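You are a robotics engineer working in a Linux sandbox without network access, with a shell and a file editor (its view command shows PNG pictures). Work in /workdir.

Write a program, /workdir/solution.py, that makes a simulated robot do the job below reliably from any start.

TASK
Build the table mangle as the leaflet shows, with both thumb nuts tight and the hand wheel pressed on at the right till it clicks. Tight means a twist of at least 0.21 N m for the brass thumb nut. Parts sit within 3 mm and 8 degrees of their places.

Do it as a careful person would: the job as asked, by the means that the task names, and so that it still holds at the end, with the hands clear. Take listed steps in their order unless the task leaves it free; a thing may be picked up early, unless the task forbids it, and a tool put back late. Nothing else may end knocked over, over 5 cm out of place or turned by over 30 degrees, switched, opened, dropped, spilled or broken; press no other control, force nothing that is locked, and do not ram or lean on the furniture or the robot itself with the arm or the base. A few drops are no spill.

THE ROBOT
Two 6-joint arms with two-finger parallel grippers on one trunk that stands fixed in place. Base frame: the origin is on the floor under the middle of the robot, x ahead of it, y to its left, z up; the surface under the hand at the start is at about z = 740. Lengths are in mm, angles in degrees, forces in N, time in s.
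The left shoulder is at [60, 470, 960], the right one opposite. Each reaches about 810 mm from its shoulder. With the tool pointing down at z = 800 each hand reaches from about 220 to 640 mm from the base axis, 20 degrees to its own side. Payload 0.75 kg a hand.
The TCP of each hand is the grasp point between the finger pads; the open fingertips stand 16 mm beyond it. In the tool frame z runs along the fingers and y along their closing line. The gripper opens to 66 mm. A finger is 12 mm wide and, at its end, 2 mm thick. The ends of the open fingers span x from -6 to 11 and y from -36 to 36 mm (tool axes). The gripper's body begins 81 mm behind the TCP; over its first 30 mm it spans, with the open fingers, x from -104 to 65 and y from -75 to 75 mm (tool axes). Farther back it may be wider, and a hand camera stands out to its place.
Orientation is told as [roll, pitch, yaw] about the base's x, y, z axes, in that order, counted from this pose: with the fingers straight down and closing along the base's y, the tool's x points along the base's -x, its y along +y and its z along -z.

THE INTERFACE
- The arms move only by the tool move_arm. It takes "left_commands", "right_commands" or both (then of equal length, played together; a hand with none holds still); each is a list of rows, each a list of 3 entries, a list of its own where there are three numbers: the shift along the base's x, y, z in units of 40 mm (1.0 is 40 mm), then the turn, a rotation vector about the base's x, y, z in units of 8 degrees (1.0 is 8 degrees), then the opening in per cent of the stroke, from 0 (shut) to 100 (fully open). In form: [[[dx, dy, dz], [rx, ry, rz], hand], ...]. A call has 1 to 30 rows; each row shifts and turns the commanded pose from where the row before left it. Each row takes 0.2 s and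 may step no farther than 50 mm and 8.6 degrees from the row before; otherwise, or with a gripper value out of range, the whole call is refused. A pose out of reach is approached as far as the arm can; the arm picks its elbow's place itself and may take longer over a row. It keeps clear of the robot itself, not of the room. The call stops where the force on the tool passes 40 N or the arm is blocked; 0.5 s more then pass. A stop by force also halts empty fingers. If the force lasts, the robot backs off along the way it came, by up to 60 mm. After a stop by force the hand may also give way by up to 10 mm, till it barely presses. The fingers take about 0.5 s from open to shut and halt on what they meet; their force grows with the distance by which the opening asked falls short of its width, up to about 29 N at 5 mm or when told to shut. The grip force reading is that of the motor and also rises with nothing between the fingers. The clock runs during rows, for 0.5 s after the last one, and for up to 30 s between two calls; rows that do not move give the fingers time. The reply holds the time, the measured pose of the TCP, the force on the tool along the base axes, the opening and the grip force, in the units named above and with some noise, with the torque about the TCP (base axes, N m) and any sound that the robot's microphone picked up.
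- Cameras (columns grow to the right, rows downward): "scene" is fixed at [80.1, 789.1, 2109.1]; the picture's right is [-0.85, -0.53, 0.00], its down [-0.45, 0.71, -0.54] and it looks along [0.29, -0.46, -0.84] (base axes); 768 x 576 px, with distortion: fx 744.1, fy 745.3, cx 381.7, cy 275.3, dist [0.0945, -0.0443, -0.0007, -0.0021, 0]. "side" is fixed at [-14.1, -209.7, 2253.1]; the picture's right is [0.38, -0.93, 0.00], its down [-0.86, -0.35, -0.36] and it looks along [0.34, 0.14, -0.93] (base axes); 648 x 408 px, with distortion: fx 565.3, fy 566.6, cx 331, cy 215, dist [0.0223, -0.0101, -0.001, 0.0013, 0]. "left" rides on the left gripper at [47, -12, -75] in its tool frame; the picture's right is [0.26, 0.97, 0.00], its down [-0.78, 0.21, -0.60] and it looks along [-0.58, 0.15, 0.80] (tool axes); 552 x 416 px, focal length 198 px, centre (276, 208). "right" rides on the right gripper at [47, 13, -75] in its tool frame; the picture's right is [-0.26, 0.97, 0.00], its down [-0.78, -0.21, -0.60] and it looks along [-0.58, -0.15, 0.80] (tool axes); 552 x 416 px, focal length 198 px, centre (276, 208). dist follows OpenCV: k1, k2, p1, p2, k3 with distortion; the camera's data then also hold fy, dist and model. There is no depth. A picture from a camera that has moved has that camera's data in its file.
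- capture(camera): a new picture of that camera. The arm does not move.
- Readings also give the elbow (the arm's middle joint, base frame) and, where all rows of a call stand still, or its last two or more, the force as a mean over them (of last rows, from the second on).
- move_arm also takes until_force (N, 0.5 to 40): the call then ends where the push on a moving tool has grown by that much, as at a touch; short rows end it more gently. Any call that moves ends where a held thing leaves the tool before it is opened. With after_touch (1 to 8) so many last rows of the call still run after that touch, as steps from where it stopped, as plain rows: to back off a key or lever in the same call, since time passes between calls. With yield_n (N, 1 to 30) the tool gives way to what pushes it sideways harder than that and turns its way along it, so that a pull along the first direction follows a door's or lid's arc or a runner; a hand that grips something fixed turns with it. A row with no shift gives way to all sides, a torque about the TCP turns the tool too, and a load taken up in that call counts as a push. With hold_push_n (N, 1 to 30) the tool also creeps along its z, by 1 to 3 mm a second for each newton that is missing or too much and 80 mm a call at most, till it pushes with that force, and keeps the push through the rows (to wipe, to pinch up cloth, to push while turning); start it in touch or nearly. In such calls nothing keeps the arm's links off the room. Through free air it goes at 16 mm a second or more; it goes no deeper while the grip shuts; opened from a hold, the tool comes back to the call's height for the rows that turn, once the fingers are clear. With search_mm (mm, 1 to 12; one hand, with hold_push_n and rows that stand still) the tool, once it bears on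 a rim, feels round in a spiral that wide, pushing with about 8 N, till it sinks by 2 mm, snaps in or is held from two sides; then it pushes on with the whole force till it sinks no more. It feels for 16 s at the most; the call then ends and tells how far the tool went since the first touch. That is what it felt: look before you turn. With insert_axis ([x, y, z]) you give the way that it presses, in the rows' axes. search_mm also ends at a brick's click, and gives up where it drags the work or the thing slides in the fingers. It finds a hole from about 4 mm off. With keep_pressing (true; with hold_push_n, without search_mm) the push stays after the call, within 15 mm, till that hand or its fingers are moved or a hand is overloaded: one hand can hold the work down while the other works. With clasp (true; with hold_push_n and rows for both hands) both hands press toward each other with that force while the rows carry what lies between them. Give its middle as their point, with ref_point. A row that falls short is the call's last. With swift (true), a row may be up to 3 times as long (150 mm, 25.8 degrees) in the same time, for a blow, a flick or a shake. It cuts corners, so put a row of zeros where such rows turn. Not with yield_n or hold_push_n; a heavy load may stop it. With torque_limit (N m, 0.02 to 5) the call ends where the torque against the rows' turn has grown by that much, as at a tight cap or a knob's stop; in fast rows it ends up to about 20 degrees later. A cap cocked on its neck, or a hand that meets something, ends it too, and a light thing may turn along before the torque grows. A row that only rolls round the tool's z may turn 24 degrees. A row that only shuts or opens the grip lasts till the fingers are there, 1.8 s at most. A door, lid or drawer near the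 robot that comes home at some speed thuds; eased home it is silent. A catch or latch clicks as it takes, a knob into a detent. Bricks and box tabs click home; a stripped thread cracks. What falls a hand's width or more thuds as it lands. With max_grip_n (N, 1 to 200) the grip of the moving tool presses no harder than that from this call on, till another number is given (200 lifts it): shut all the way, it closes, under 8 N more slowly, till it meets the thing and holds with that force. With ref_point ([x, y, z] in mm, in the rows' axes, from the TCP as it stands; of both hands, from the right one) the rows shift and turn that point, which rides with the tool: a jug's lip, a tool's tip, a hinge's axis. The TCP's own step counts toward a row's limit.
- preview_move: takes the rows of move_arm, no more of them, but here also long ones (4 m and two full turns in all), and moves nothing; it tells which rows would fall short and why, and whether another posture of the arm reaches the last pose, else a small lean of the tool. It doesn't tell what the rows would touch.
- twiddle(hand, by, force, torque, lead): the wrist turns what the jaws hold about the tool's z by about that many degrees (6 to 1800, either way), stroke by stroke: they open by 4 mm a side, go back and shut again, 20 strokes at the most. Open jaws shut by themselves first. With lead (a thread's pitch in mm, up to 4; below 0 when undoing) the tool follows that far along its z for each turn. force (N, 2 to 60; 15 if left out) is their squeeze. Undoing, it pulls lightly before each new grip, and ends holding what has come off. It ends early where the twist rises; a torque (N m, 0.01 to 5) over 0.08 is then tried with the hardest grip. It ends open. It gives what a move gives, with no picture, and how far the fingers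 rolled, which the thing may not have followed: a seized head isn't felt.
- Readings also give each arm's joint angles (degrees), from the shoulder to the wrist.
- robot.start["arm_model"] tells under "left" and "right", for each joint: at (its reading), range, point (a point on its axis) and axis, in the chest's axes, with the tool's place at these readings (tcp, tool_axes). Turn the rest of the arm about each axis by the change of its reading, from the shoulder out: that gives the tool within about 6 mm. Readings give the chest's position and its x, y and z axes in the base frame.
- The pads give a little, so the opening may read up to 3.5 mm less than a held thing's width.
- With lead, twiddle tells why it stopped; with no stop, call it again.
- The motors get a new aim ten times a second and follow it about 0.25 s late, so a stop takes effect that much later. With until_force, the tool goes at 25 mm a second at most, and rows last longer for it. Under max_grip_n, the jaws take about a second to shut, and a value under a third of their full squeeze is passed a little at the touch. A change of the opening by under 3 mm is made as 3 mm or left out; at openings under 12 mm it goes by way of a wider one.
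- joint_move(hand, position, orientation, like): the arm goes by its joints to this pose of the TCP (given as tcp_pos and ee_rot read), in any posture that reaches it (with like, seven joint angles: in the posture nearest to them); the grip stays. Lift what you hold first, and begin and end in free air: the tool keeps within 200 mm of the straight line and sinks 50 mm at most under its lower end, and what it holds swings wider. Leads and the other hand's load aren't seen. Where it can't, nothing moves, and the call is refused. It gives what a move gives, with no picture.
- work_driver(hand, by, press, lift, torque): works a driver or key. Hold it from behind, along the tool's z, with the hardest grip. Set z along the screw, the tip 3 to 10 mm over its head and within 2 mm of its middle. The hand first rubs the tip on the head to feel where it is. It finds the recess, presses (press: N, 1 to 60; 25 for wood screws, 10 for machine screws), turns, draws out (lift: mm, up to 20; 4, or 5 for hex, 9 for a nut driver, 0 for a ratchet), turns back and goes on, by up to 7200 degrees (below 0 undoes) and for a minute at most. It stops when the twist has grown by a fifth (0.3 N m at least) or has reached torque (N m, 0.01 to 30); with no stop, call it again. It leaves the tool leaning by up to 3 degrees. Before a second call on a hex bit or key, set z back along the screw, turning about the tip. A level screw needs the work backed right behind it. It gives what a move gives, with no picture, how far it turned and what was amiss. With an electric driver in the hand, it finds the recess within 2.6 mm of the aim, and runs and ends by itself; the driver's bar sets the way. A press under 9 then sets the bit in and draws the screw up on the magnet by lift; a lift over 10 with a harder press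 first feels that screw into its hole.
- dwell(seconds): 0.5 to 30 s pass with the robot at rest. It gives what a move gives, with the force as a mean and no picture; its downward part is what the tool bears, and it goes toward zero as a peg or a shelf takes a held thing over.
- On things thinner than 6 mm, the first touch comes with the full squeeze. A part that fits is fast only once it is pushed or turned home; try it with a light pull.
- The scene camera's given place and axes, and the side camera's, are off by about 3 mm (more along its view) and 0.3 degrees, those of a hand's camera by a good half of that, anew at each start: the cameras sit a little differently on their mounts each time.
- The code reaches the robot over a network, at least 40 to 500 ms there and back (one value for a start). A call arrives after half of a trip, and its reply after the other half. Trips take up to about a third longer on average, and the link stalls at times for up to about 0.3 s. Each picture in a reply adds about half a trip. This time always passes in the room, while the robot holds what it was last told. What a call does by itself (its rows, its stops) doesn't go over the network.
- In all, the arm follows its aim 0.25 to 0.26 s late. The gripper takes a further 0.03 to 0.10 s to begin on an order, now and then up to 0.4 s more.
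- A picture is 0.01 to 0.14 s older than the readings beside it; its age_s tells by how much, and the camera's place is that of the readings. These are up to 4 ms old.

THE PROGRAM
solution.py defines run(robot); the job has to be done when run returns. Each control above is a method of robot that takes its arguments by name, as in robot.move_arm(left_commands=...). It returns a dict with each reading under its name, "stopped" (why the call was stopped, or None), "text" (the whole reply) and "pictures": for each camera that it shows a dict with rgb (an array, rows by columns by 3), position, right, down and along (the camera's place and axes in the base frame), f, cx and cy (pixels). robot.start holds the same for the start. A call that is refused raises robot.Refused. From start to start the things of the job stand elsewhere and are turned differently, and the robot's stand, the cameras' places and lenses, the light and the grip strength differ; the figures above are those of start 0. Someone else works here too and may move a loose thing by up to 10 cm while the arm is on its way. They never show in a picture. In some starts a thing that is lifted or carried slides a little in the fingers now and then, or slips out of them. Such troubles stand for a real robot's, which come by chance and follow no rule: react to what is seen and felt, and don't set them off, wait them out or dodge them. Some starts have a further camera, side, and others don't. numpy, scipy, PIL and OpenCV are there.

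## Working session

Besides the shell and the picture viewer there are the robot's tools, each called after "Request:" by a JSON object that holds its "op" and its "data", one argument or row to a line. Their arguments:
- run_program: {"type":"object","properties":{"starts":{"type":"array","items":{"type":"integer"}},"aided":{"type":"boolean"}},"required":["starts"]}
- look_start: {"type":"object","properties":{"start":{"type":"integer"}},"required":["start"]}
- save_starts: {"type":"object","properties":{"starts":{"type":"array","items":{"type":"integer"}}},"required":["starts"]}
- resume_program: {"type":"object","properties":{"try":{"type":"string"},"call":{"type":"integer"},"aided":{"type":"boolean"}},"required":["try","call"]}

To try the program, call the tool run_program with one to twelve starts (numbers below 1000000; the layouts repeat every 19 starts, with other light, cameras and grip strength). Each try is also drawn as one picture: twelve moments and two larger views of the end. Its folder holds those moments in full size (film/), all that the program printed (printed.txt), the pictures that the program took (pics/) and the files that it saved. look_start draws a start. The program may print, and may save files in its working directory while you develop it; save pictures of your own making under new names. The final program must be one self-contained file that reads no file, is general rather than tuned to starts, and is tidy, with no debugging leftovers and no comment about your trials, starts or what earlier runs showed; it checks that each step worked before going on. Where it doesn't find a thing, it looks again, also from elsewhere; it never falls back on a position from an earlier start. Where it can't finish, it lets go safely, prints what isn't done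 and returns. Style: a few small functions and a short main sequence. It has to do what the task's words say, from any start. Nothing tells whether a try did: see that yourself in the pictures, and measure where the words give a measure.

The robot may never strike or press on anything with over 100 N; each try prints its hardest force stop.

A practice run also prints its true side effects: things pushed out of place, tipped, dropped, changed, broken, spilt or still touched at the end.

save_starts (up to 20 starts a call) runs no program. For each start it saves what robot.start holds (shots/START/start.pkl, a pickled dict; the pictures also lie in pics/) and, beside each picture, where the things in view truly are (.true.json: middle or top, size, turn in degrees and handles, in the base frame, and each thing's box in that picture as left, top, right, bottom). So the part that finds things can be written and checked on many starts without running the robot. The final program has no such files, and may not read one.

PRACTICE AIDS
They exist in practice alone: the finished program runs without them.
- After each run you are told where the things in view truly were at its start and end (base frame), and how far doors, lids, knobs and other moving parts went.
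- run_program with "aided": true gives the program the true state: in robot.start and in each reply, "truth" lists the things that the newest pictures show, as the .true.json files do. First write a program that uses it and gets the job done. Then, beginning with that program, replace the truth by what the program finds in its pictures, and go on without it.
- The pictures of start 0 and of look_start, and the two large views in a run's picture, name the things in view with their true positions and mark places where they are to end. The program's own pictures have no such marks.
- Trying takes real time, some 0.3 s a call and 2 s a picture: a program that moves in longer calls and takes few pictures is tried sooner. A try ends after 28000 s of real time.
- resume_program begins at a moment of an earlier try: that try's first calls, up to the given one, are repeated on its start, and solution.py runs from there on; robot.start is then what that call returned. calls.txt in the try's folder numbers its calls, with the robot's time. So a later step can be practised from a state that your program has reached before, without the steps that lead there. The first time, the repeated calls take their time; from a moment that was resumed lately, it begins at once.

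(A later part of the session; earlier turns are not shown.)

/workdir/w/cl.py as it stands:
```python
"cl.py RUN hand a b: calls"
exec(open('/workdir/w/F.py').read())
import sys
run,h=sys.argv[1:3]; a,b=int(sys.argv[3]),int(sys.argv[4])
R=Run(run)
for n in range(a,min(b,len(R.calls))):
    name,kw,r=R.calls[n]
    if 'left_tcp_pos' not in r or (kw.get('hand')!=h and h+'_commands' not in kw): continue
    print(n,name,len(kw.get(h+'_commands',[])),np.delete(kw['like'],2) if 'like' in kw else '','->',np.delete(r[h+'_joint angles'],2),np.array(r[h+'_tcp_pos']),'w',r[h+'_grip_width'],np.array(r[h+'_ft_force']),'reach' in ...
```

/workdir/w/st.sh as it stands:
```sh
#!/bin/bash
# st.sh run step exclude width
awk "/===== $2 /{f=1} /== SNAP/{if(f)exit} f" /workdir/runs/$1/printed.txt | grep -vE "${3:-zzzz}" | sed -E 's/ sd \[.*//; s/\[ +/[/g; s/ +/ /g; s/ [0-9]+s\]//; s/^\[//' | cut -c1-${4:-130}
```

View /workdir/runs/066_start139/film.png

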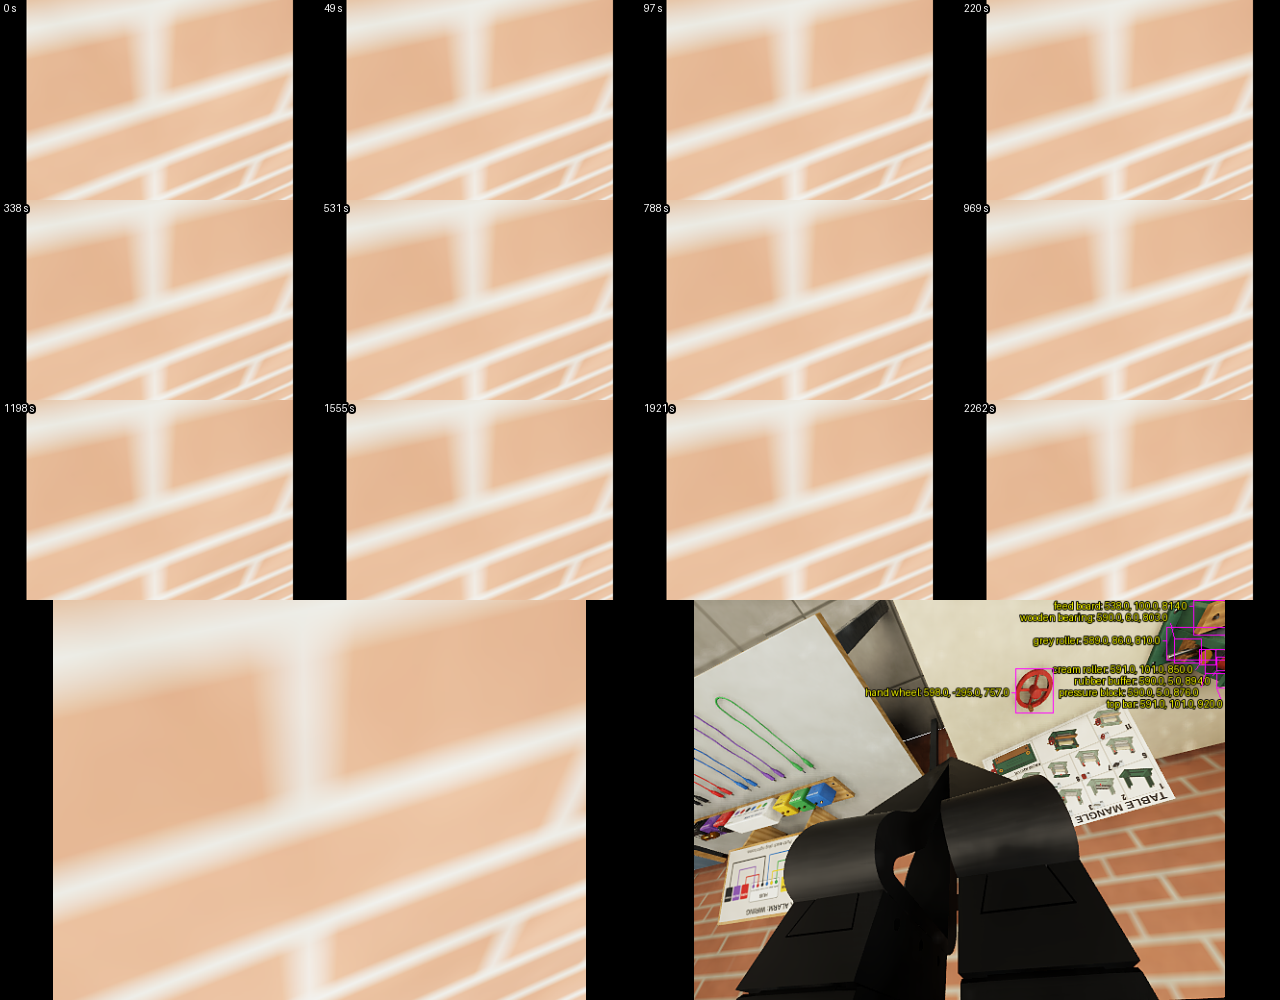

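```bash
cd /workdir && w/st.sh 066_start144 12 'XXXX' 200 | head -120
```

```text
984 ===== 12 feed board 0
984 take:l c1.2 w42 t0 az-177^ L19 z-0
990 loose feed board left 0.81 104 [0.4 -0.6 -0.4 -0.2 -0. -0.3]
990 settle [-0.1 -0. -1.1 -0. -0.1 -0. ]
991 glide [1.6 -0. 0.4 0.1 -0.1 0.1]
992 loose feed board left 0.83 104 [-0.2 0.1 0.1 -0. 0. 0. ]
993 settle [0.6 -0. -0.2 0.1 -0.1 0. ]
994 width 41.0 41.6 32.8 [-0.1 0.1 -0.3 0.1 0.1 0.2]
995 held feed board left 0.82 96 [0. 0.3 0. -0. 0.1 0.1]
997 held feed board left 0.72 79 [-0. -0. 0. 0. 0. 0.]
997 pass:l c1.6 w42 t33 az1^ L40 z254 >pass:r c0.7 w12 t75 az116v L21 z254
1000 EVENT None stopped (left hand): the held thing left the tool; the commanded pose is now the measured one
the left arm was stopped (left hand): the held thing left the tool; the commanded pose is now the measured one
the feed board slipped out of the fingers
1003 search feed board [0.41, 0.28] 0.3 [582.2 358.3 749.9 0.1 -0. 160.1]
1010 search feed board [0.36, 0.33, 0.28] 0.24 [580. 360.1 749.6 0.1 0. 159. ]
1010 search feed board [0.58, 0.58, 0.47, 0.43] 0.47 [630.6 343.8 762. -42.8 89.9 149.7]
1019 search feed board [0.51, 0.49, 0.4, 0.39] 0.42 [612. 451.3 749.7 0.1 -0. -20.1]
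1019 search feed board [0.48, 0.48, 0.44, 0.42] 0.39 [605.4 453.8 760.7 -36.9 89.9 123. ]
1019 flat feed board left 0.41 133 [5.2 -7. -1.3 0.1 -0. -7.2]
1019 propped feed board left 0.56 171 [-0.1 0. 0. -0. 0. 0.1]
1019 merits [103, 58] 86 314 [612. 451.3 755.5] [596.3 457.2 762.2]
1024 search feed board [0.52, 0.5, 0.33, 0.33] 0.44 [677. 333.1 750.3 0. -0. 160.4]
1024 search feed board [0.57, 0.56, 0.45, 0.44] 0.45 [647.6 301.2 760.9 -40.1 89.9 -70.6]
1032 search feed board [0.48, 0.39, 0.37, 0.28] 0.37 [656.9 173.3 740.8 0. -0. 0.4]
1032 search feed board [0.5, 0.49, 0.48, 0.44] 0.4 [654.1 317.7 760.7 -63.6 89.8 -84.7]
1032 flat feed board left 0.31 67 [-9.1 -2.1 -0.4 0.1 -0. -22.2]
1032 propped feed board left 0.32 115 [-0.2 0.1 0. 0.1 -0.4 -0.2]
1032 merits [18, 43] 17 205 [663.4 276. 760.5] [662.9 275. 773.9]
1038 search feed board [0.48, 0.44, 0.42, 0.39] 0.37 [592.5 370.9 751.3 0. 0. -110.7]
1038 search feed board [0.52, 0.5, 0.5, 0.48] 0.41 [654. 341.4 771.1 -83.3 89.9 -104.4]
1038 flat feed board left 0.34 162 [-0.1 0. -0.1 0.1 -0.1 -0.2]
1038 propped feed board left 0.41 194 [-0.3 -0.6 -0.3 0.3 2.1 -0.1]
1038 merits [82, 64] 75 466 [675.4 349.3 756.7] [663.7 355.1 772.9]
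1048 search feed board [] [] []
1048 search feed board [0.25, 0.23] 0.11 [335.1 -54.6 760.9 166.6 90. 154.6]
1048 flat feed board right 0.11 26 [-4.1 -4.9 0. 0. 0. 2.3]
1048 propped feed board right 0.13 54 [0.3 0. 0.3 0.1 -0.5 0.5]
1048 merits [-184] -149 231 [340.8 -55.8 760.9] [331.1 -56.2 769. ]
1051 search feed board [0.52, 0.4, 0.35, 0.28] 0.44 [677. 333.1 750.3 0. -0. 160.4]
1051 search feed board [0.57, 0.56, 0.45, 0.44] 0.45 [647.6 301.2 760.9 -40.1 89.9 -70.6]
1055 search feed board [0.47, 0.39, 0.32] 0.37 [619.9 446.8 751. -0. 0. -109.3]
1055 search feed board [0.55, 0.54, 0.43, 0.42] 0.44 [658.8 316.5 772.9 -50.6 90. 104.5]
1059 search feed board [0.46, 0.45, 0.42, 0.39] 0.37 [673.9 335.1 749.4 0.2 -0.1 159. ]
1059 search feed board [0.54, 0.53, 0.5, 0.5] 0.45 [650. 308.8 761.1 159.2 89.9 138.2]
1059 flat feed board left 0.35 162 [-5.5 4.4 -0.1 0.1 -0. -5.7]
1059 propped feed board left 0.40 183 [0.8 0.2 0.4 0.1 1.9 -0.1]
1059 merits [89, 87] 119 447 [669.9 329.2 756.7] [670.9 329.3 760.9]
1063 search feed board [0.5, 0.33, 0.27] 0.4 [580.7 371.7 750.3 -0.1 -0.2 -19.9]
1063 search feed board [0.63, 0.6, 0.39, 0.38] 0.52 [576.7 376.6 761. -172. 89.8 -12. ]
1063 flat feed board left 0.40 49 [-1.7 -13.4 -0.7 -0.2 -0.1 1.8]
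1063 propped feed board left 0.62 140 [-0.1 0.1 0.2 0. 0.1 0. ]
1063 merits [89, 75] 133 114 [580.7 371.7 756.2] [581.5 372.8 753.6]
1063 take:l c1.8 w42 t18 az-22^ L20 z8
1067 loose feed board left 0.41 57 [2.5 -3.3 0.4 0. -0. -0.3]
the feed board was not where it had been
1070 search feed board [0.62, 0.38, 0.28] 0.51 [661.7 338.2 751. 0. 0. -110.1]
1074 search feed board [0.43, 0.39, 0.38, 0.29] 0.32 [662.8 337.4 750. 0.1 -0. -110.3]
1074 search feed board [0.53, 0.53, 0.49, 0.49] 0.42 [638.7 339.1 771.6 -143.1 90. -160.9]
1078 search feed board [0.38, 0.29, 0.28, 0.25] 0.3 [662.4 216. 739.8 -0. -0. -84.8]
1078 search feed board [0.64, 0.58, 0.51, 0.51] 0.52 [572.9 383.8 760.8 176.3 89.9 -27.7]
1082 search feed board [0.44, 0.39, 0.22] 0.34 [580.1 377.6 752.7 0.1 0.1 159.9]
1082 search feed board [0.51, 0.51, 0.46, 0.44] 0.42 [623.5 362.6 770.5 -139.1 89.9 -161.9]
1082 flat feed board left 0.41 137 [5.6 7.9 -0.7 -0.1 0.2 3.8]
1082 propped feed board left 0.40 187 [0. -0.4 -0.2 -0.1 -0.1 -0.1]
1082 merits [34, 62] 46 323 [629.3 360.3 771.2] [580.4 377.8 757.4]
1088 search feed board [0.44, 0.39, 0.35, 0.28] 0.3 [707.2 420.4 749.1 0.2 -0.2 -21.6]
1088 search feed board [0.55, 0.55, 0.47, 0.44] 0.39 [608.2 457.1 772.1 7. 89.8 164.4]
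1088 flat feed board left 0.28 81 [3.6 -3.5 0.4 0. -0.1 7.5]
1088 propped feed board left 0.31 99 [0.1 0.3 0.1 0.1 1.1 0.2]
1088 merits [65, 66] 74 275 [601.6 447. 772.3] [631.7 423.8 760.8]
1091 search feed board [0.47, 0.41, 0.34, 0.32] 0.39 [409.3 -54.5 740.4 0. 0. 63.9]
1091 search feed board [0.48, 0.47, 0.47, 0.45] 0.36 [672.8 348.1 771.5 -36.7 89.9 -50. ]
1097 search feed board [0.37, 0.36, 0.33, 0.26] 0.27 [610.3 447.5 750.7 -0. 0. 159.5]
1097 search feed board [0.52, 0.51, 0.48, 0.48] 0.42 [654.1 307.8 760.5 119. 89.9 99.6]
1097 flat feed board left 0.37 159 [0.5 -3.9 1.1 -0.1 -0.1 -0.4]
1097 propped feed board left 0.46 143 [0.5 1. -1.4 0.7 1.3 0.2]
1097 merits [-11, 63] 81 415 [678.7 312.3 773. ] [680.1 316.6 759.8]
1104 search feed board [] [] []
1104 search feed board [0.27, 0.26] 0.11 [378.7 -46.4 760.5 -154.9 90. 161.7]
1104 flat feed board right 0.10 40 [7.6 -3.6 -0.2 -0. -0. -17.4]
1104 propped feed board right 0.12 44 [-0. 0.1 -0.6 0.3 0.1 0.3]
1104 merits [-177] -151 402 [382.5 -52.4 760.7] [382.7 -49.8 768.6]
1108 search feed board [0.47, 0.4, 0.32, 0.31] 0.39 [409.3 -54.5 740.4 0. 0. 63.9]
1108 search feed board [0.51, 0.51, 0.44, 0.43] 0.39 [680.6 358.7 772. -160.9 90. 178.4]
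1113 search feed board [0.39, 0.38, 0.22] 0.29 [650. 369.3 751.2 0. 0. 142.8]
1113 search feed board [0.37, 0.37, 0.34, 0.34] 0.26 [582.2 399.5 760.8 179.7 89.7 -21.3]
1116 search feed board [0.45, 0.41, 0.38, 0.35] 0.36 [691.8 431.2 750.8 0. 0. -107.4]
1116 search feed board [0.48, 0.47, 0.38, 0.36] 0.38 [692.5 435. 772.4 73.7 89.9 146.6]
1122 search feed board [0.44, 0.3, 0.29, 0.28] 0.32 [677.4 338.1 750.3 0. -0.2 -20.4]
1122 search feed board [0.53, 0.52, 0.46, 0.44] 0.44 [643.6 337.4 772.2 180. 89.9 158.6]
1122 flat feed board left 0.44 95 [1.1 -1.1 0.3 0.1 0.1 -0.6]
1122 propped feed board left 0.49 170 [-0.6 0.3 0.6 -0.3 -0.2 0.1]
1122 merits [37, 85] 106 204 [649.1 335.2 772.2] [683. 338.3 763.2]
1124 search feed board [0.44, 0.43, 0.41, 0.41] 0.36 [673.1 171.6 740.6 -0.1 -0. -167.5]
1124 search feed board [0.45, 0.44, 0.42, 0.42] 0.35 [688.1 425.5 772.5 -160.1 89.9 -179.9]
1126 search feed board [0.41, 0.34, 0.34, 0.29] 0.33 [634.7 205.8 750.8 -0. -0. -49. ]
1126 search feed board [0.52, 0.5, 0.39, 0.36] 0.41 [665.3 323.7 772. 138.6 90. -64.9]
1132 search feed board [0.44, 0.41, 0.37, 0.32] 0.3 [620. 451.4 749.6 0.1 0. 69.2]
1132 search feed board [0.46, 0.45, 0.4, 0.39] 0.32 [621.3 441.7 771.6 42. 89.9 26.2]
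1132 flat feed board left 0.31 76 [0.5 -6.6 -0.1 0.1 -0. 7.4]
1132 propped feed board left 0.39 76 [0.6 -0.1 0.1 -0.3 -1. 0.1]
1132 merits [14, 29] 41 235 [626.8 439.9 771.8] [627. 440.4 771.3]
the feed board was not found
1136 search feed board [0.47, 0.42, 0.32] 0.36 [658.9 338.3 751. -0.1 0. -110.2]
1138 search feed board [0.42, 0.4, 0.4, 0.39] 0.34 [639.5 201.2 739.7 0. -0. 126.1]
1138 search feed board [0.54, 0.53, 0.5, 0.5] 0.43 [654.1 332.9 772.7 -4.6 90. -29.1]
1140 search feed board [0.69, 0.4, 0.36, 0.32] 0.58 [380.7 -40.8 739.8 0.1 0.2 63.8]
1140 search feed board [0.63, 0.61, 0.54, 0.52] 0.52 [666.4 319.4 773.1 -17.3 89.9 140.9]
1149 search feed board [] [] []
1149 search feed board [0.3, 0.29, 0.25, 0.25] 0.14 [347.9 -33.5 761.3 88.3 90. 66.7]
1149 flat feed board right 0.14 54 [-5.5 5.1 0.3 0. -0. 3.6]
1149 propped feed board right 0.15 55 [0.2 -0.2 0.1 0.4 -0.2 0.1]
1149 merits [-155] -128 381 [353.3 -35.7 761.3] [345.5 -34.9 770.1]
1158 search feed board [0.4, 0.39, 0.38, 0.33] 0.31 [668.4 220.8 740.6 0. -0. 162.5]
1158 search feed board [0.47, 0.47, 0.43, 0.43] 0.37 [667.8 325.6 771.5 142. 89.9 -60.2]
1158 flat feed board left 0.37 166 [-2.7 -3.2 0.2 -0.1 0. -1.8]
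1158 propped feed board left 0.43 180 [0.9 0.4 0.2 0.3 -0.5 -0.4]
1158 merits [6, 43] 73 441 [659.5 321.1 772.1] [668.3 321.5 771.8]
1162 search feed board [0.42, 0.31, 0.25] 0.33 [676.9 347.4 749.7 -0. 0. 160. ]
```

```bash
cd /workdir && python w/cl.py 066_start144 left 996 1002 | cut -c1-240; grep -n 'capture' runs/066_start144/calls.txt | awk '{print $1}' | awk -F: '$2>1000 && $2<1160 {printf "%s ", $2}'; python w/pics.py 066_start144 1003 1010 1045 1048 1091 1140; cat w/pics.py
```

```text
996 move_arm 4  -> [  0.5  15.1 129.1   1.7  34.7  85.4] [374.9 464.  790.8] w 41.0 [-0.5 -0.2 -2.4] False 1707.8
998 joint_move 0 [ 20.9  17.  110.6  -8.9  45.9  14. ] -> [ 21.   17.7 111.2  -8.9  46.3  14.5] [441.2 347.7 841.9] w 41.0 [-1.2  1.1 -0.5] False 1714.5
999 joint_move 0 [ 41.3  19.1  92.7 -19.4  57.  -57.3] -> [ 41.3  20.8  93.5 -18.9  57.2 -57.3] [448.  201.4 906.4] w 41.0 [ 0.6 -0.4 -1.8] False 1716.2
1000 joint_move 0 [  61.7   21.    74.9  -29.8   68.  -128.6] -> [  61.8   22.9   75.3  -29.2   68.3 -128.1] [385.2  55.8 999.4] w 0.0 [-0.1  0.7 -0.4] False 1718.4
1001 move_arm 2  -> [  61.8   22.9   75.3  -29.2   68.3 -128.1] [385.2  55.8 999.4] w 0.0 [-0.2  0.5  0. ] False 1719.4
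1003 1008 1010 1015 1017 1019 1024 1026 1028 1030 1032 1034 1036 1038 1044 1046 1048 1051 1055 1057 1059 1061 1063 1067 1070 1072 1074 1076 1078 1080 1082 1084 1086 1088 1091 1093 1095 1097 1102 1104 1108 1111 1113 1116 1118 1120 1122 1124 1126 1128 1130 1132 1134 1136 1138 1140 1145 1147 1149 1154 1156 1158 "pics.py RUN n n n ... : raw hand pictures of these calls into /tmp/a.jpg"
import glob,sys,pickle,cv2,numpy as np
L=[e for e in [e for f in sorted(glob.glob(f'/workdir/runs/{sys.argv[1]}/log*.pkl')) for e in pickle.load(open(f,'rb'))] if 'refused' not in e[2]]
ims=[cv2.imdecode(list(L[int(n)][2]['pictures'].values())[0]['rgb'],1)[...,::-1].copy() for n in sys.argv[2:]]
for m,n in zip(ims,sys.argv[2:]): cv2.putText(m,n,(5,20),0,0.7,(0,255,255),2)
ims+=[ims[0]*0]*(len(ims)%2)
cv2.imwrite('/tmp/a.jpg',np.vstack([np.hstack(ims[i:i+2]) for i in range(0,len(ims),2)]))Traceback (most recent call last):
  File "/workdir/w/pics.py", line 4, in <module>
    ims=[cv2.imdecode(list(L[int(n)][2]['pictures'].values())[0]['rgb'],1)[...,::-1].copy() for n in sys.argv[2:]]
                      ~~~~~~~~~~~~~~~~~~~~~~~~~~~~~~~~~~~~~~~^^^
IndexError: list index out of range
```

View /tmp/a.jpg

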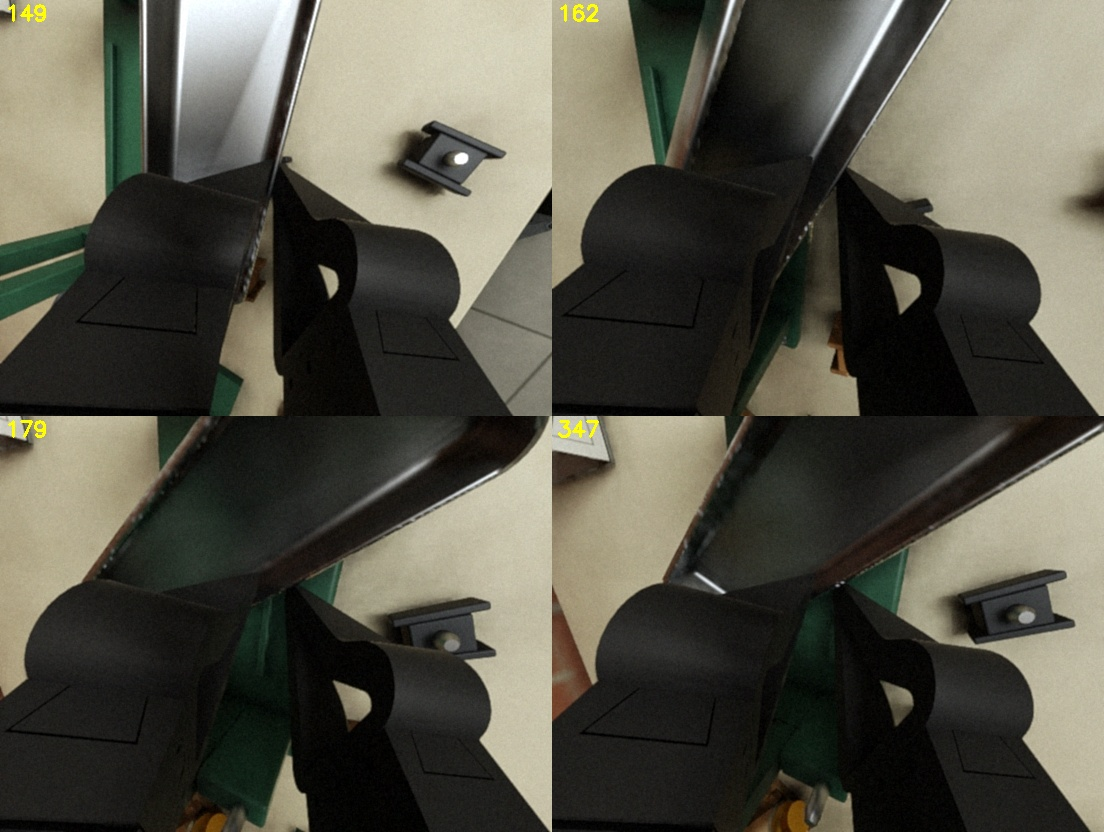

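```bash
cd /workdir && python w/pics.py 066_start144 1003 1010 1046 1048 1091 1140
```

```text
(no output)
```

View /tmp/a.jpg

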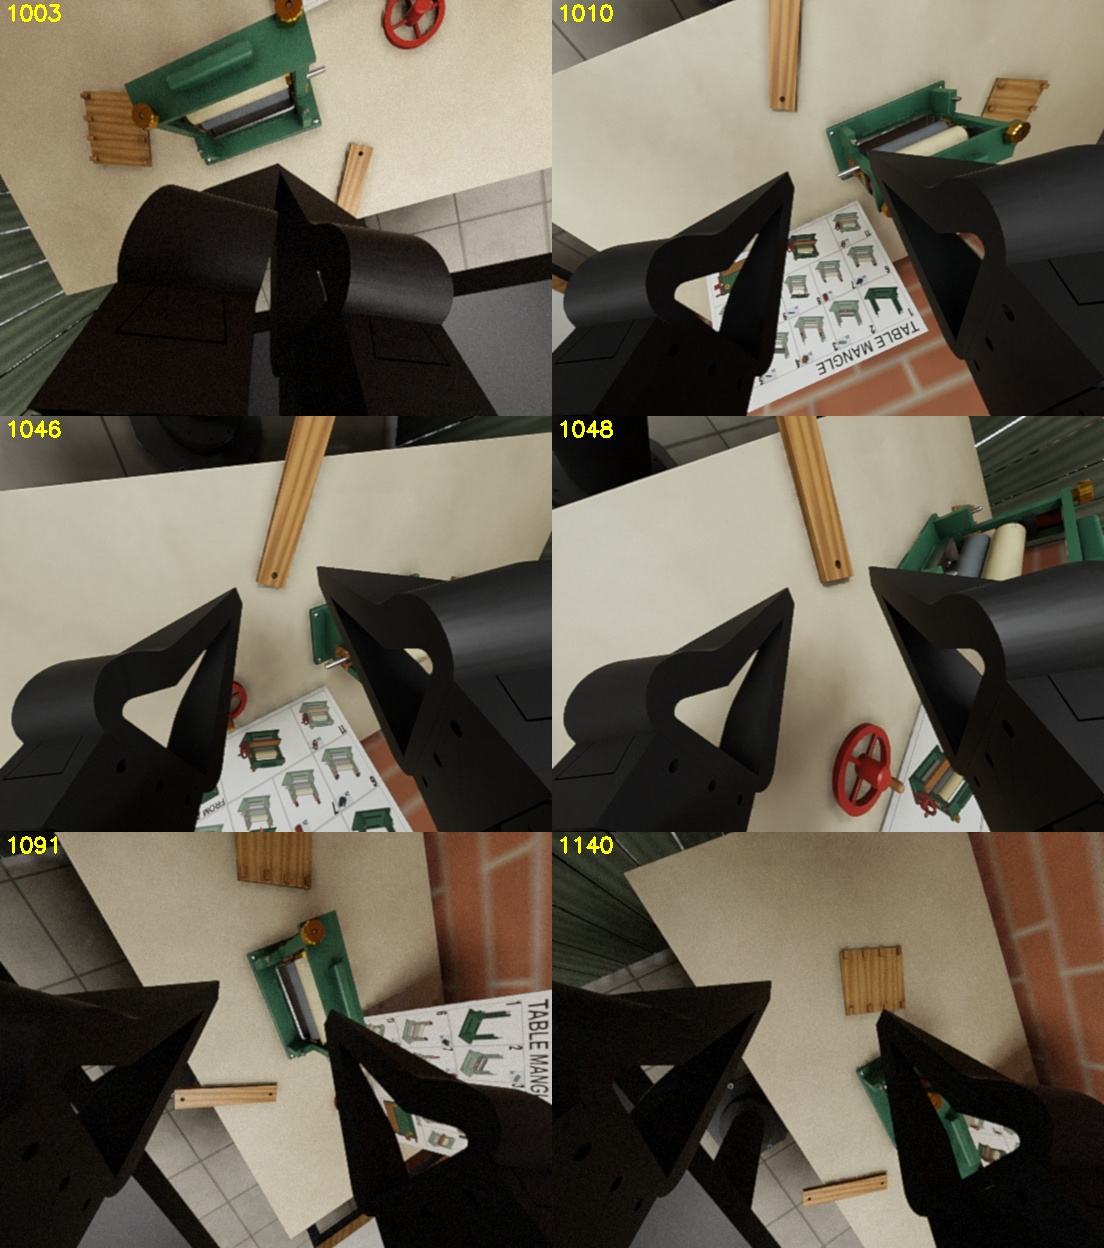

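```bash
cd /workdir && cat src/h_cell.py; grep -n "OFF_TABLE\|^TABLE\|LEAFLET_ZONE\|^REST" src/*.py | cut -c1-220
```

```text
# ---------------------------------------------------------------- the work cell

PARKED = np.array([0, -10, 75, 0, 100, 0.0])
ERROR_DOUBT = np.array([1.3, 0.7, 0.7, 3.5, 1.8, 4, 1.2, 1.2, 2.2, 0.15, 0.15, 0.15, 2.2, 2.2, 1.5])
SIGHT_DOUBT, GUESS_DOUBT = np.repeat([0.5, 0.15], 3), np.repeat([18, 4], 3)


class Cell:
    """Both arms and what is known of the things around them."""

    def __init__(self, robot):
        self.robot, self.random = robot, np.random.default_rng(0)
        self.arms = {hand: Arm(robot, hand) for hand in SIDE}
        self.frame, self.table, self.rest = Body(FRAME), Body(TABLE), Body(REST)
        self.parts, self.sightings, self.unseen, self.rest_home = make_parts(), [], [], None

    def other(self, arm):
        return self.arms['left' if arm.hand == 'right' else 'right']

    def holder(self, part):
        return next((arm for arm in self.arms.values() if arm.load is part), None)

    def things(self, *without):
        """The bodies on the table whose place is known."""
        for arm in self.arms.values():
            if arm.load:
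                arm.load.pose = arm.load_pose()
        return [body for body in (self.frame, self.rest, *self.parts) if body.pose is not None and body not in without]

    def screens(self, arm, *without):
        """The bodies that may hide something from the arm's camera."""
        return self.things(*without) + self.other(arm).bodies()

    def room(self, arm, q, width=None, far=25, with_other=True):
        """Least distance of the arm and its load from all else, for each row of joint angles."""
        pieces = arm.pieces(q, arm.width if width is None else width)
        fixed = self.things(arm.load) + [self.table, PLATFORM] + self.unseen
        others = self.other(arm).bodies() if with_other else []
        least = [gaps(shape, poses, fixed, spacing, far) for shape, poses, spacing in pieces]
        least += [gaps(shape, poses, others, 25, far + 15) - 15 for shape, poses, _ in pieces]
        if arm.load:
            carried = arm.tool(q) @ arm.load.in_tool
            least.append(gaps(arm.load.shape, carried, fixed + others, 5, far))
            least.append(gaps(arm.load.shape, inv(pieces[1][1]) @ carried, [Body(FORE_LINK, np.eye(4))], 12, far))
        return np.min(least, axis=0)

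    def is_free(self, arm, a, b, margin):
        """Whether the arm keeps its distance on the straight way between two rows of joint angles."""
        q = fill_in([a, *stages(a, b)], 14)
        if b[1] < a[1] - 1 and arm.strain(q).max() > max(MOST_STRAIN, arm.strain(a) + 0.03):
            return False
        need = min(margin, self.room(arm, q[[0, -1]], far=margin + 3).min() - 2)
        return all((self.room(arm, q[k::4], far=margin + 1) > need).all() for k in range(min(4, len(q))))

    def way_out(self, arm, q, margin):
        """Joint angles at which the arm has more room, the tool having gone straight there from q."""
        tool, start = arm.tool(q), self.room(arm, q[None], far=margin)[0]
        if start >= margin:
            return q
        usual = np.array([[0, 0, 1], -tool[:3, 2]])
        directions = unit(np.vstack([usual, usual.mean(0) + 0.5 * self.random.normal(size=(30, 3))]))
        tools = np.tile(tool, (len(directions), 17, 1, 1))
        tools[..., :3, 3] += directions[:, None] * np.arange(0, 170, 10)[:, None]
        ways = arm.joints(tools, q[4])
        room = self.room(arm, np.nan_to_num(ways).reshape(-1, 6), far=margin).reshape(len(ways), -1)
        fine = (room > start - 1) & (leeway(ways) > min(leeway(q) - 1, 2))
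        merit = room - np.cumsum(np.where(fine, 0.1 + 1 / np.maximum(room, 1), np.inf), axis=1)
        return ways[np.unravel_index(merit.argmax(), merit.shape)]

    def corners(self, arm, start, goal, margin):
        """The corners of a free way between two rows of joint angles; ways grow from both ends till they can be joined."""
        outs, ins = [[start]], [[goal]]
        if self.is_free(arm, start, goal, margin):
            return [goal]
        for k in range(200):
            for ways in (outs, ins):
                way = ways[0 if k < 25 else self.random.integers(len(ways))]
                q = self.wander(way[-1], k)
                if self.room(arm, q[None], far=margin)[0] >= margin and self.is_free(arm, way[-1], q, margin):
                    ways.append([*way, q])
                    if self.is_free(arm, outs[-1][-1], ins[-1][-1], margin):
                        return outs[-1][1:] + ins[-1][::-1]
        raise NoWay(f'no free way for the {arm.hand} arm')

    def travel(self, arm, goal, margin=20):
        """Takes the arm to the joint angles: straight out of a tight place, and straight into one."""
        if np.isnan(goal).any():
            raise NoWay(f'the {arm.hand} arm cannot reach that far')
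        arm.drift = np.eye(4)
        start, end = (self.way_out(arm, q, margin + 2) for q in (arm.q, goal))
        corners = self.corners(arm, start, end, margin)
        if abs(start - arm.q).max() > 0.1:
            arm.glide(arm.tool(start), 14)
        for a, b in itertools.pairwise([start, *corners]):
            for q in stages(a, b):
                arm.swing(q)
        if abs(end - goal).max() > 0.1:
            arm.glide(arm.tool(goal), 14)

    def wander(self, q, k):
        """Joint angles near q: above and behind it at first, and ever more random as k grows."""
        lift = 6 + 3 * min(k, 8) if k < 25 else self.random.uniform(-8, 16)
        q = q + [0, -lift, 0.3 * lift, 0, 0, 0] + self.random.normal(size=6) * min(max(k - 2, 0), 15)
        q[4] = np.copysign(max(abs(q[4]), 12), q[4])
        return np.clip(q, [-100, max(8 - q[2] / 2, -45), 20, -165, -95, -165], [100, 68, 150, 165, 115, 165])

    def park(self, arm):
        if abs(arm.q - PARKED).max() > 8:
            self.travel(arm, PARKED)

    def viewpoints(self, arm, target, distances, count=1500, steepest=85, flattest=25):
        """Joint angles at which the camera looks at the target point from about those distances."""
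        u = self.random.uniform
        aim = turn(Z, u(0, 360, count)) @ turn(Y, 90 + u(flattest, steepest, count))
        aim[:, :3, 3] = target - aim[:, :3, 2] * u(*distances, (count, 1))
        cameras = aim @ turn(Z, u(0, 360, count)) @ turn(X, u(-25, -5, count))
        q = arm.joints(cameras @ inv(arm.camera_in_tool()), 1)
        return q[leeway(q) > 4]

    def go_look(self, arm, points, distances, cost=None, margin=25, without=(), **limits):
        """Moves the camera to where it sees most of the points, and takes a picture."""
        q = self.viewpoints(arm, points.mean(0), distances, **limits)
        costs = cost(q) if cost else norm((q - arm.q) * [1.5, 1.5, 1, 0.7, 0.7, 0.5], axis=1) / 400
        for first in range(0, len(q), 120):
            order = np.argsort(costs)[first:first + 120]
            order = order[self.room(arm, q[order], far=margin + 1) > margin][:25]
            if len(order):
                break
        else:
            raise NoWay(f'no place for the {arm.hand} camera to look from')
        screens = self.screens(arm, *without)
        best = min(order, key=lambda i: costs[i] - Camera(arm, arm.tool(q[i])).shows(points, screens).mean())
        try:
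            self.travel(arm, q[best], min(margin, 15 + margin / 2))
        except Stopped as stop:
            print(stop)
        return self.look(arm)

    def look(self, arm):
        """Takes a picture, once the arm has come to rest."""
        for _ in range(5):
            view = View(arm, self.robot.capture(camera=arm.hand)['pictures'][arm.hand])
            if norm((view.as_read - arm.mount)[:3, 3]) < 0.7:
                break
            arm.read(self.robot.dwell(seconds=1))
        arm.mount = stepped(arm.mount, 0.1 * step_between(arm.mount, view.as_read))
        arm.table_tone = view.balance(self.table.pose, arm.table_tone)
        return view

    def register(self, view, rough=False):
        """Corrects the view's pose by the frame's edges in it."""
        given = self.frame, [view], self.screens(self.arms[view.hand], self.frame)
        if rough:
            fit = Fit(*given, GUESS_DOUBT, view.pose, (8, 6, 4, 3, 3, 2, 2))
        else:
            fit = cautious_fit(*given, 1.5 * SIGHT_DOUBT, 2 * SIGHT_DOUBT, view.pose)
        view.pose = self.frame.pose @ inv(fit.pose) @ view.pose
        return fit

    def calibrate(self):
        """Finds the arms' errors and the frame's pose that best explain all sightings of the frame."""
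        def misses(x):
            frame = shift(*x[:3]) @ turn(Z, x[3])
            errors = dict(zip(self.arms, x[4:].reshape(2, -1)))
            out = [root @ step_between(np.eye(4), seen @ inv(frame) @ view.pose_with(errors[view.hand]))
                   for view, seen, root in self.sightings]
            return np.concatenate([*out, [x[2] - 740], x[4:] / np.tile(ERROR_DOUBT, 2)])

        pose = self.frame.pose
        x = np.r_[pose[:3, 3], step_between(np.eye(4), pose)[5], np.ravel([a.errors for a in self.arms.values()])]
        for loss in ('linear', 'soft_l1'):
            x = least_squares(misses, x, loss=loss, f_scale=2, max_nfev=5, x_scale='jac').x
        self.frame.pose = shift(*x[:3]) @ turn(Z, x[3])
        self.table.pose = self.frame.pose
        for arm, errors in zip(self.arms.values(), x[4:].reshape(2, -1)):
            arm.errors = errors

    def sight_frame(self, view):
        """Adds a picture of the frame to the calibration, if two fits from different guesses agree."""
        guess, fits = view.pose, []
        for k in range(10):
            view.pose = fits[-1][2] if k % 2 else guess
            view.pose = cover(self.frame, view, GUESS_DOUBT * (1 + k / 8), self.random)
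            fit = self.register(view, rough=True)
            fits = sorted([*fits, (fit.score, k, view.pose, fit)])
            if k and fits[-2][0] > 0.52 and norm(step_between(fits[-1][2], fits[-2][2]) / SIGHT_DOUBT) < 2:
                _, _, view.pose, fit = fits[-1]
                root = np.linalg.cholesky(inv(inv(fit.weight) + np.diag(SIGHT_DOUBT ** 2))).T
                self.sightings.append((view, inv(view.pose) @ self.frame.pose, root))
                self.calibrate()
                break
        NOTE('sight', view.hand, round(fits[-1][0], 2), len(fits), len(self.sightings))

    def spot_frame(self, views):
        """First guess of the frame's pose: where its shape covers the most green."""
        places = np.array(list(itertools.product(range(450, 760, 10), range(-150, 300, 10), [740])))
        points = FRAME.skin(25)
        ring = carry(shift(-10), box(-90, 90, -155, 155, 0, 0))
        ring = np.vstack([np.linspace(ring[a], ring[b], 12) for a, b in ((0, 2), (2, 6), (6, 4), (4, 0))])
        green = sum(sign * sample(view.share('green'), view.pixels(places[:, None] + cloud)).mean(1)
                    for view in views for sign, cloud in ((1, points), (-1, ring)))
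        self.frame.pose = self.table.pose = shift(*places[green.argmax()])
        return green.max() / len(views)

    def survey_frame(self, arm):
        """Looks at the frame in postures that differ as much as they can; from afar till the arm's errors are known."""
        points, been = carry(self.frame.pose, FRAME.skin(25)), [arm.q]

        def sameness(q):
            spread = norm((q[:, None] - np.array(been)) * [2, 1.5, 1, 0.8, 1, 0.5], axis=2)
            return -np.minimum(spread.min(1), 110) / 150 + spread[:, -1] / 800

        for _ in range(16):
            known = sum(view.hand == arm.hand for view, _, _ in self.sightings)
            if known > 8:
                return
            margin = max(35, 80 - 13 * known)
            self.sight_frame(self.go_look(arm, points, (130 + 1.5 * margin, 270 + margin), sameness, margin, [self.frame]))
            been.append(arm.q)
        raise Trouble(f'the {arm.hand} camera does not show the frame clearly')

    def overview(self, arm, y):
        """A picture of the table around y, from high above its near edge."""
        points = np.array(list(itertools.product(range(380, 760, 60), range(y - 150, y + 151, 50), [760])))

        def slant(q):
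            eye = (arm.tool(q) @ arm.camera_in_tool())[:, :3, 3]
            return norm(eye[:, :2] - [420, y], axis=1) / 600 + norm(q - arm.q, axis=1) / 1200
        return self.go_look(arm, points, (370, 450), slant, flattest=50)

    def find_frame(self):
        """Finds the frame and learns from it how far the arms' readings are off."""
        self.table.pose = shift(590, 0, 740)
        self.unseen = [Body(Shape(any=[box(330, 900, -600, 700, 700, 950), box(720, 999, -600, 700, 700, 1050)]), np.eye(4))]
        left, right = self.arms.values()
        self.park(right)
        views = []
        for y in (100, 0, 200, 300):
            views.append(self.overview(left, y))
            self.spot_frame(views)
            self.sight_frame(views[-1])
            if self.sightings:
                break
        else:
            raise Trouble('the frame was not found')
        self.unseen = [Body(shape, self.frame.pose) for shape in (Shape(any=[box(-260, 300, -600, 600, 0, 50)]), LEAFLET_ZONE)]
        self.survey_frame(left)
        self.park(left)
        self.survey_frame(right)
src/d_models.py:14:TABLE = Shape(table=[box(-272, 450, -700, 700, -100, 0)])
src/d_models.py:41:LEAFLET_ZONE = Shape(white=[np.vstack([box(95, 450, -620, 50, 0, 0), box(260, 450, -620, 50, 280, 280)])])
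src/d_models.py:42:OFF_TABLE = Shape(air=[box(-500, -264, -900, 900, -9, 99), *mirrored(box(-500, 500, 648, 900, -9, 99), Y)])
src/d_models.py:43:REST = Shape(wood=[box(-74, 74, -70, 70, 0, 8), *both_ways(box(17, 27, 52, 68, 8, 15)),
src/h_cell.py:246:        self.unseen = [Body(shape, self.frame.pose) for shape in (Shape(any=[box(-260, 300, -600, 600, 0, 50)]), LEAFLET_ZONE)]
src/j_find.py:36:    others, fits = cell.things() + [Body(LEAFLET_ZONE, cell.frame.pose)], []
src/j_find.py:46:    taken = cell.things() + [Body(OFF_TABLE, cell.table.pose)]
src/j_find.py:101:            cell.unseen = [Body(LEAFLET_ZONE, cell.frame.pose)]
```

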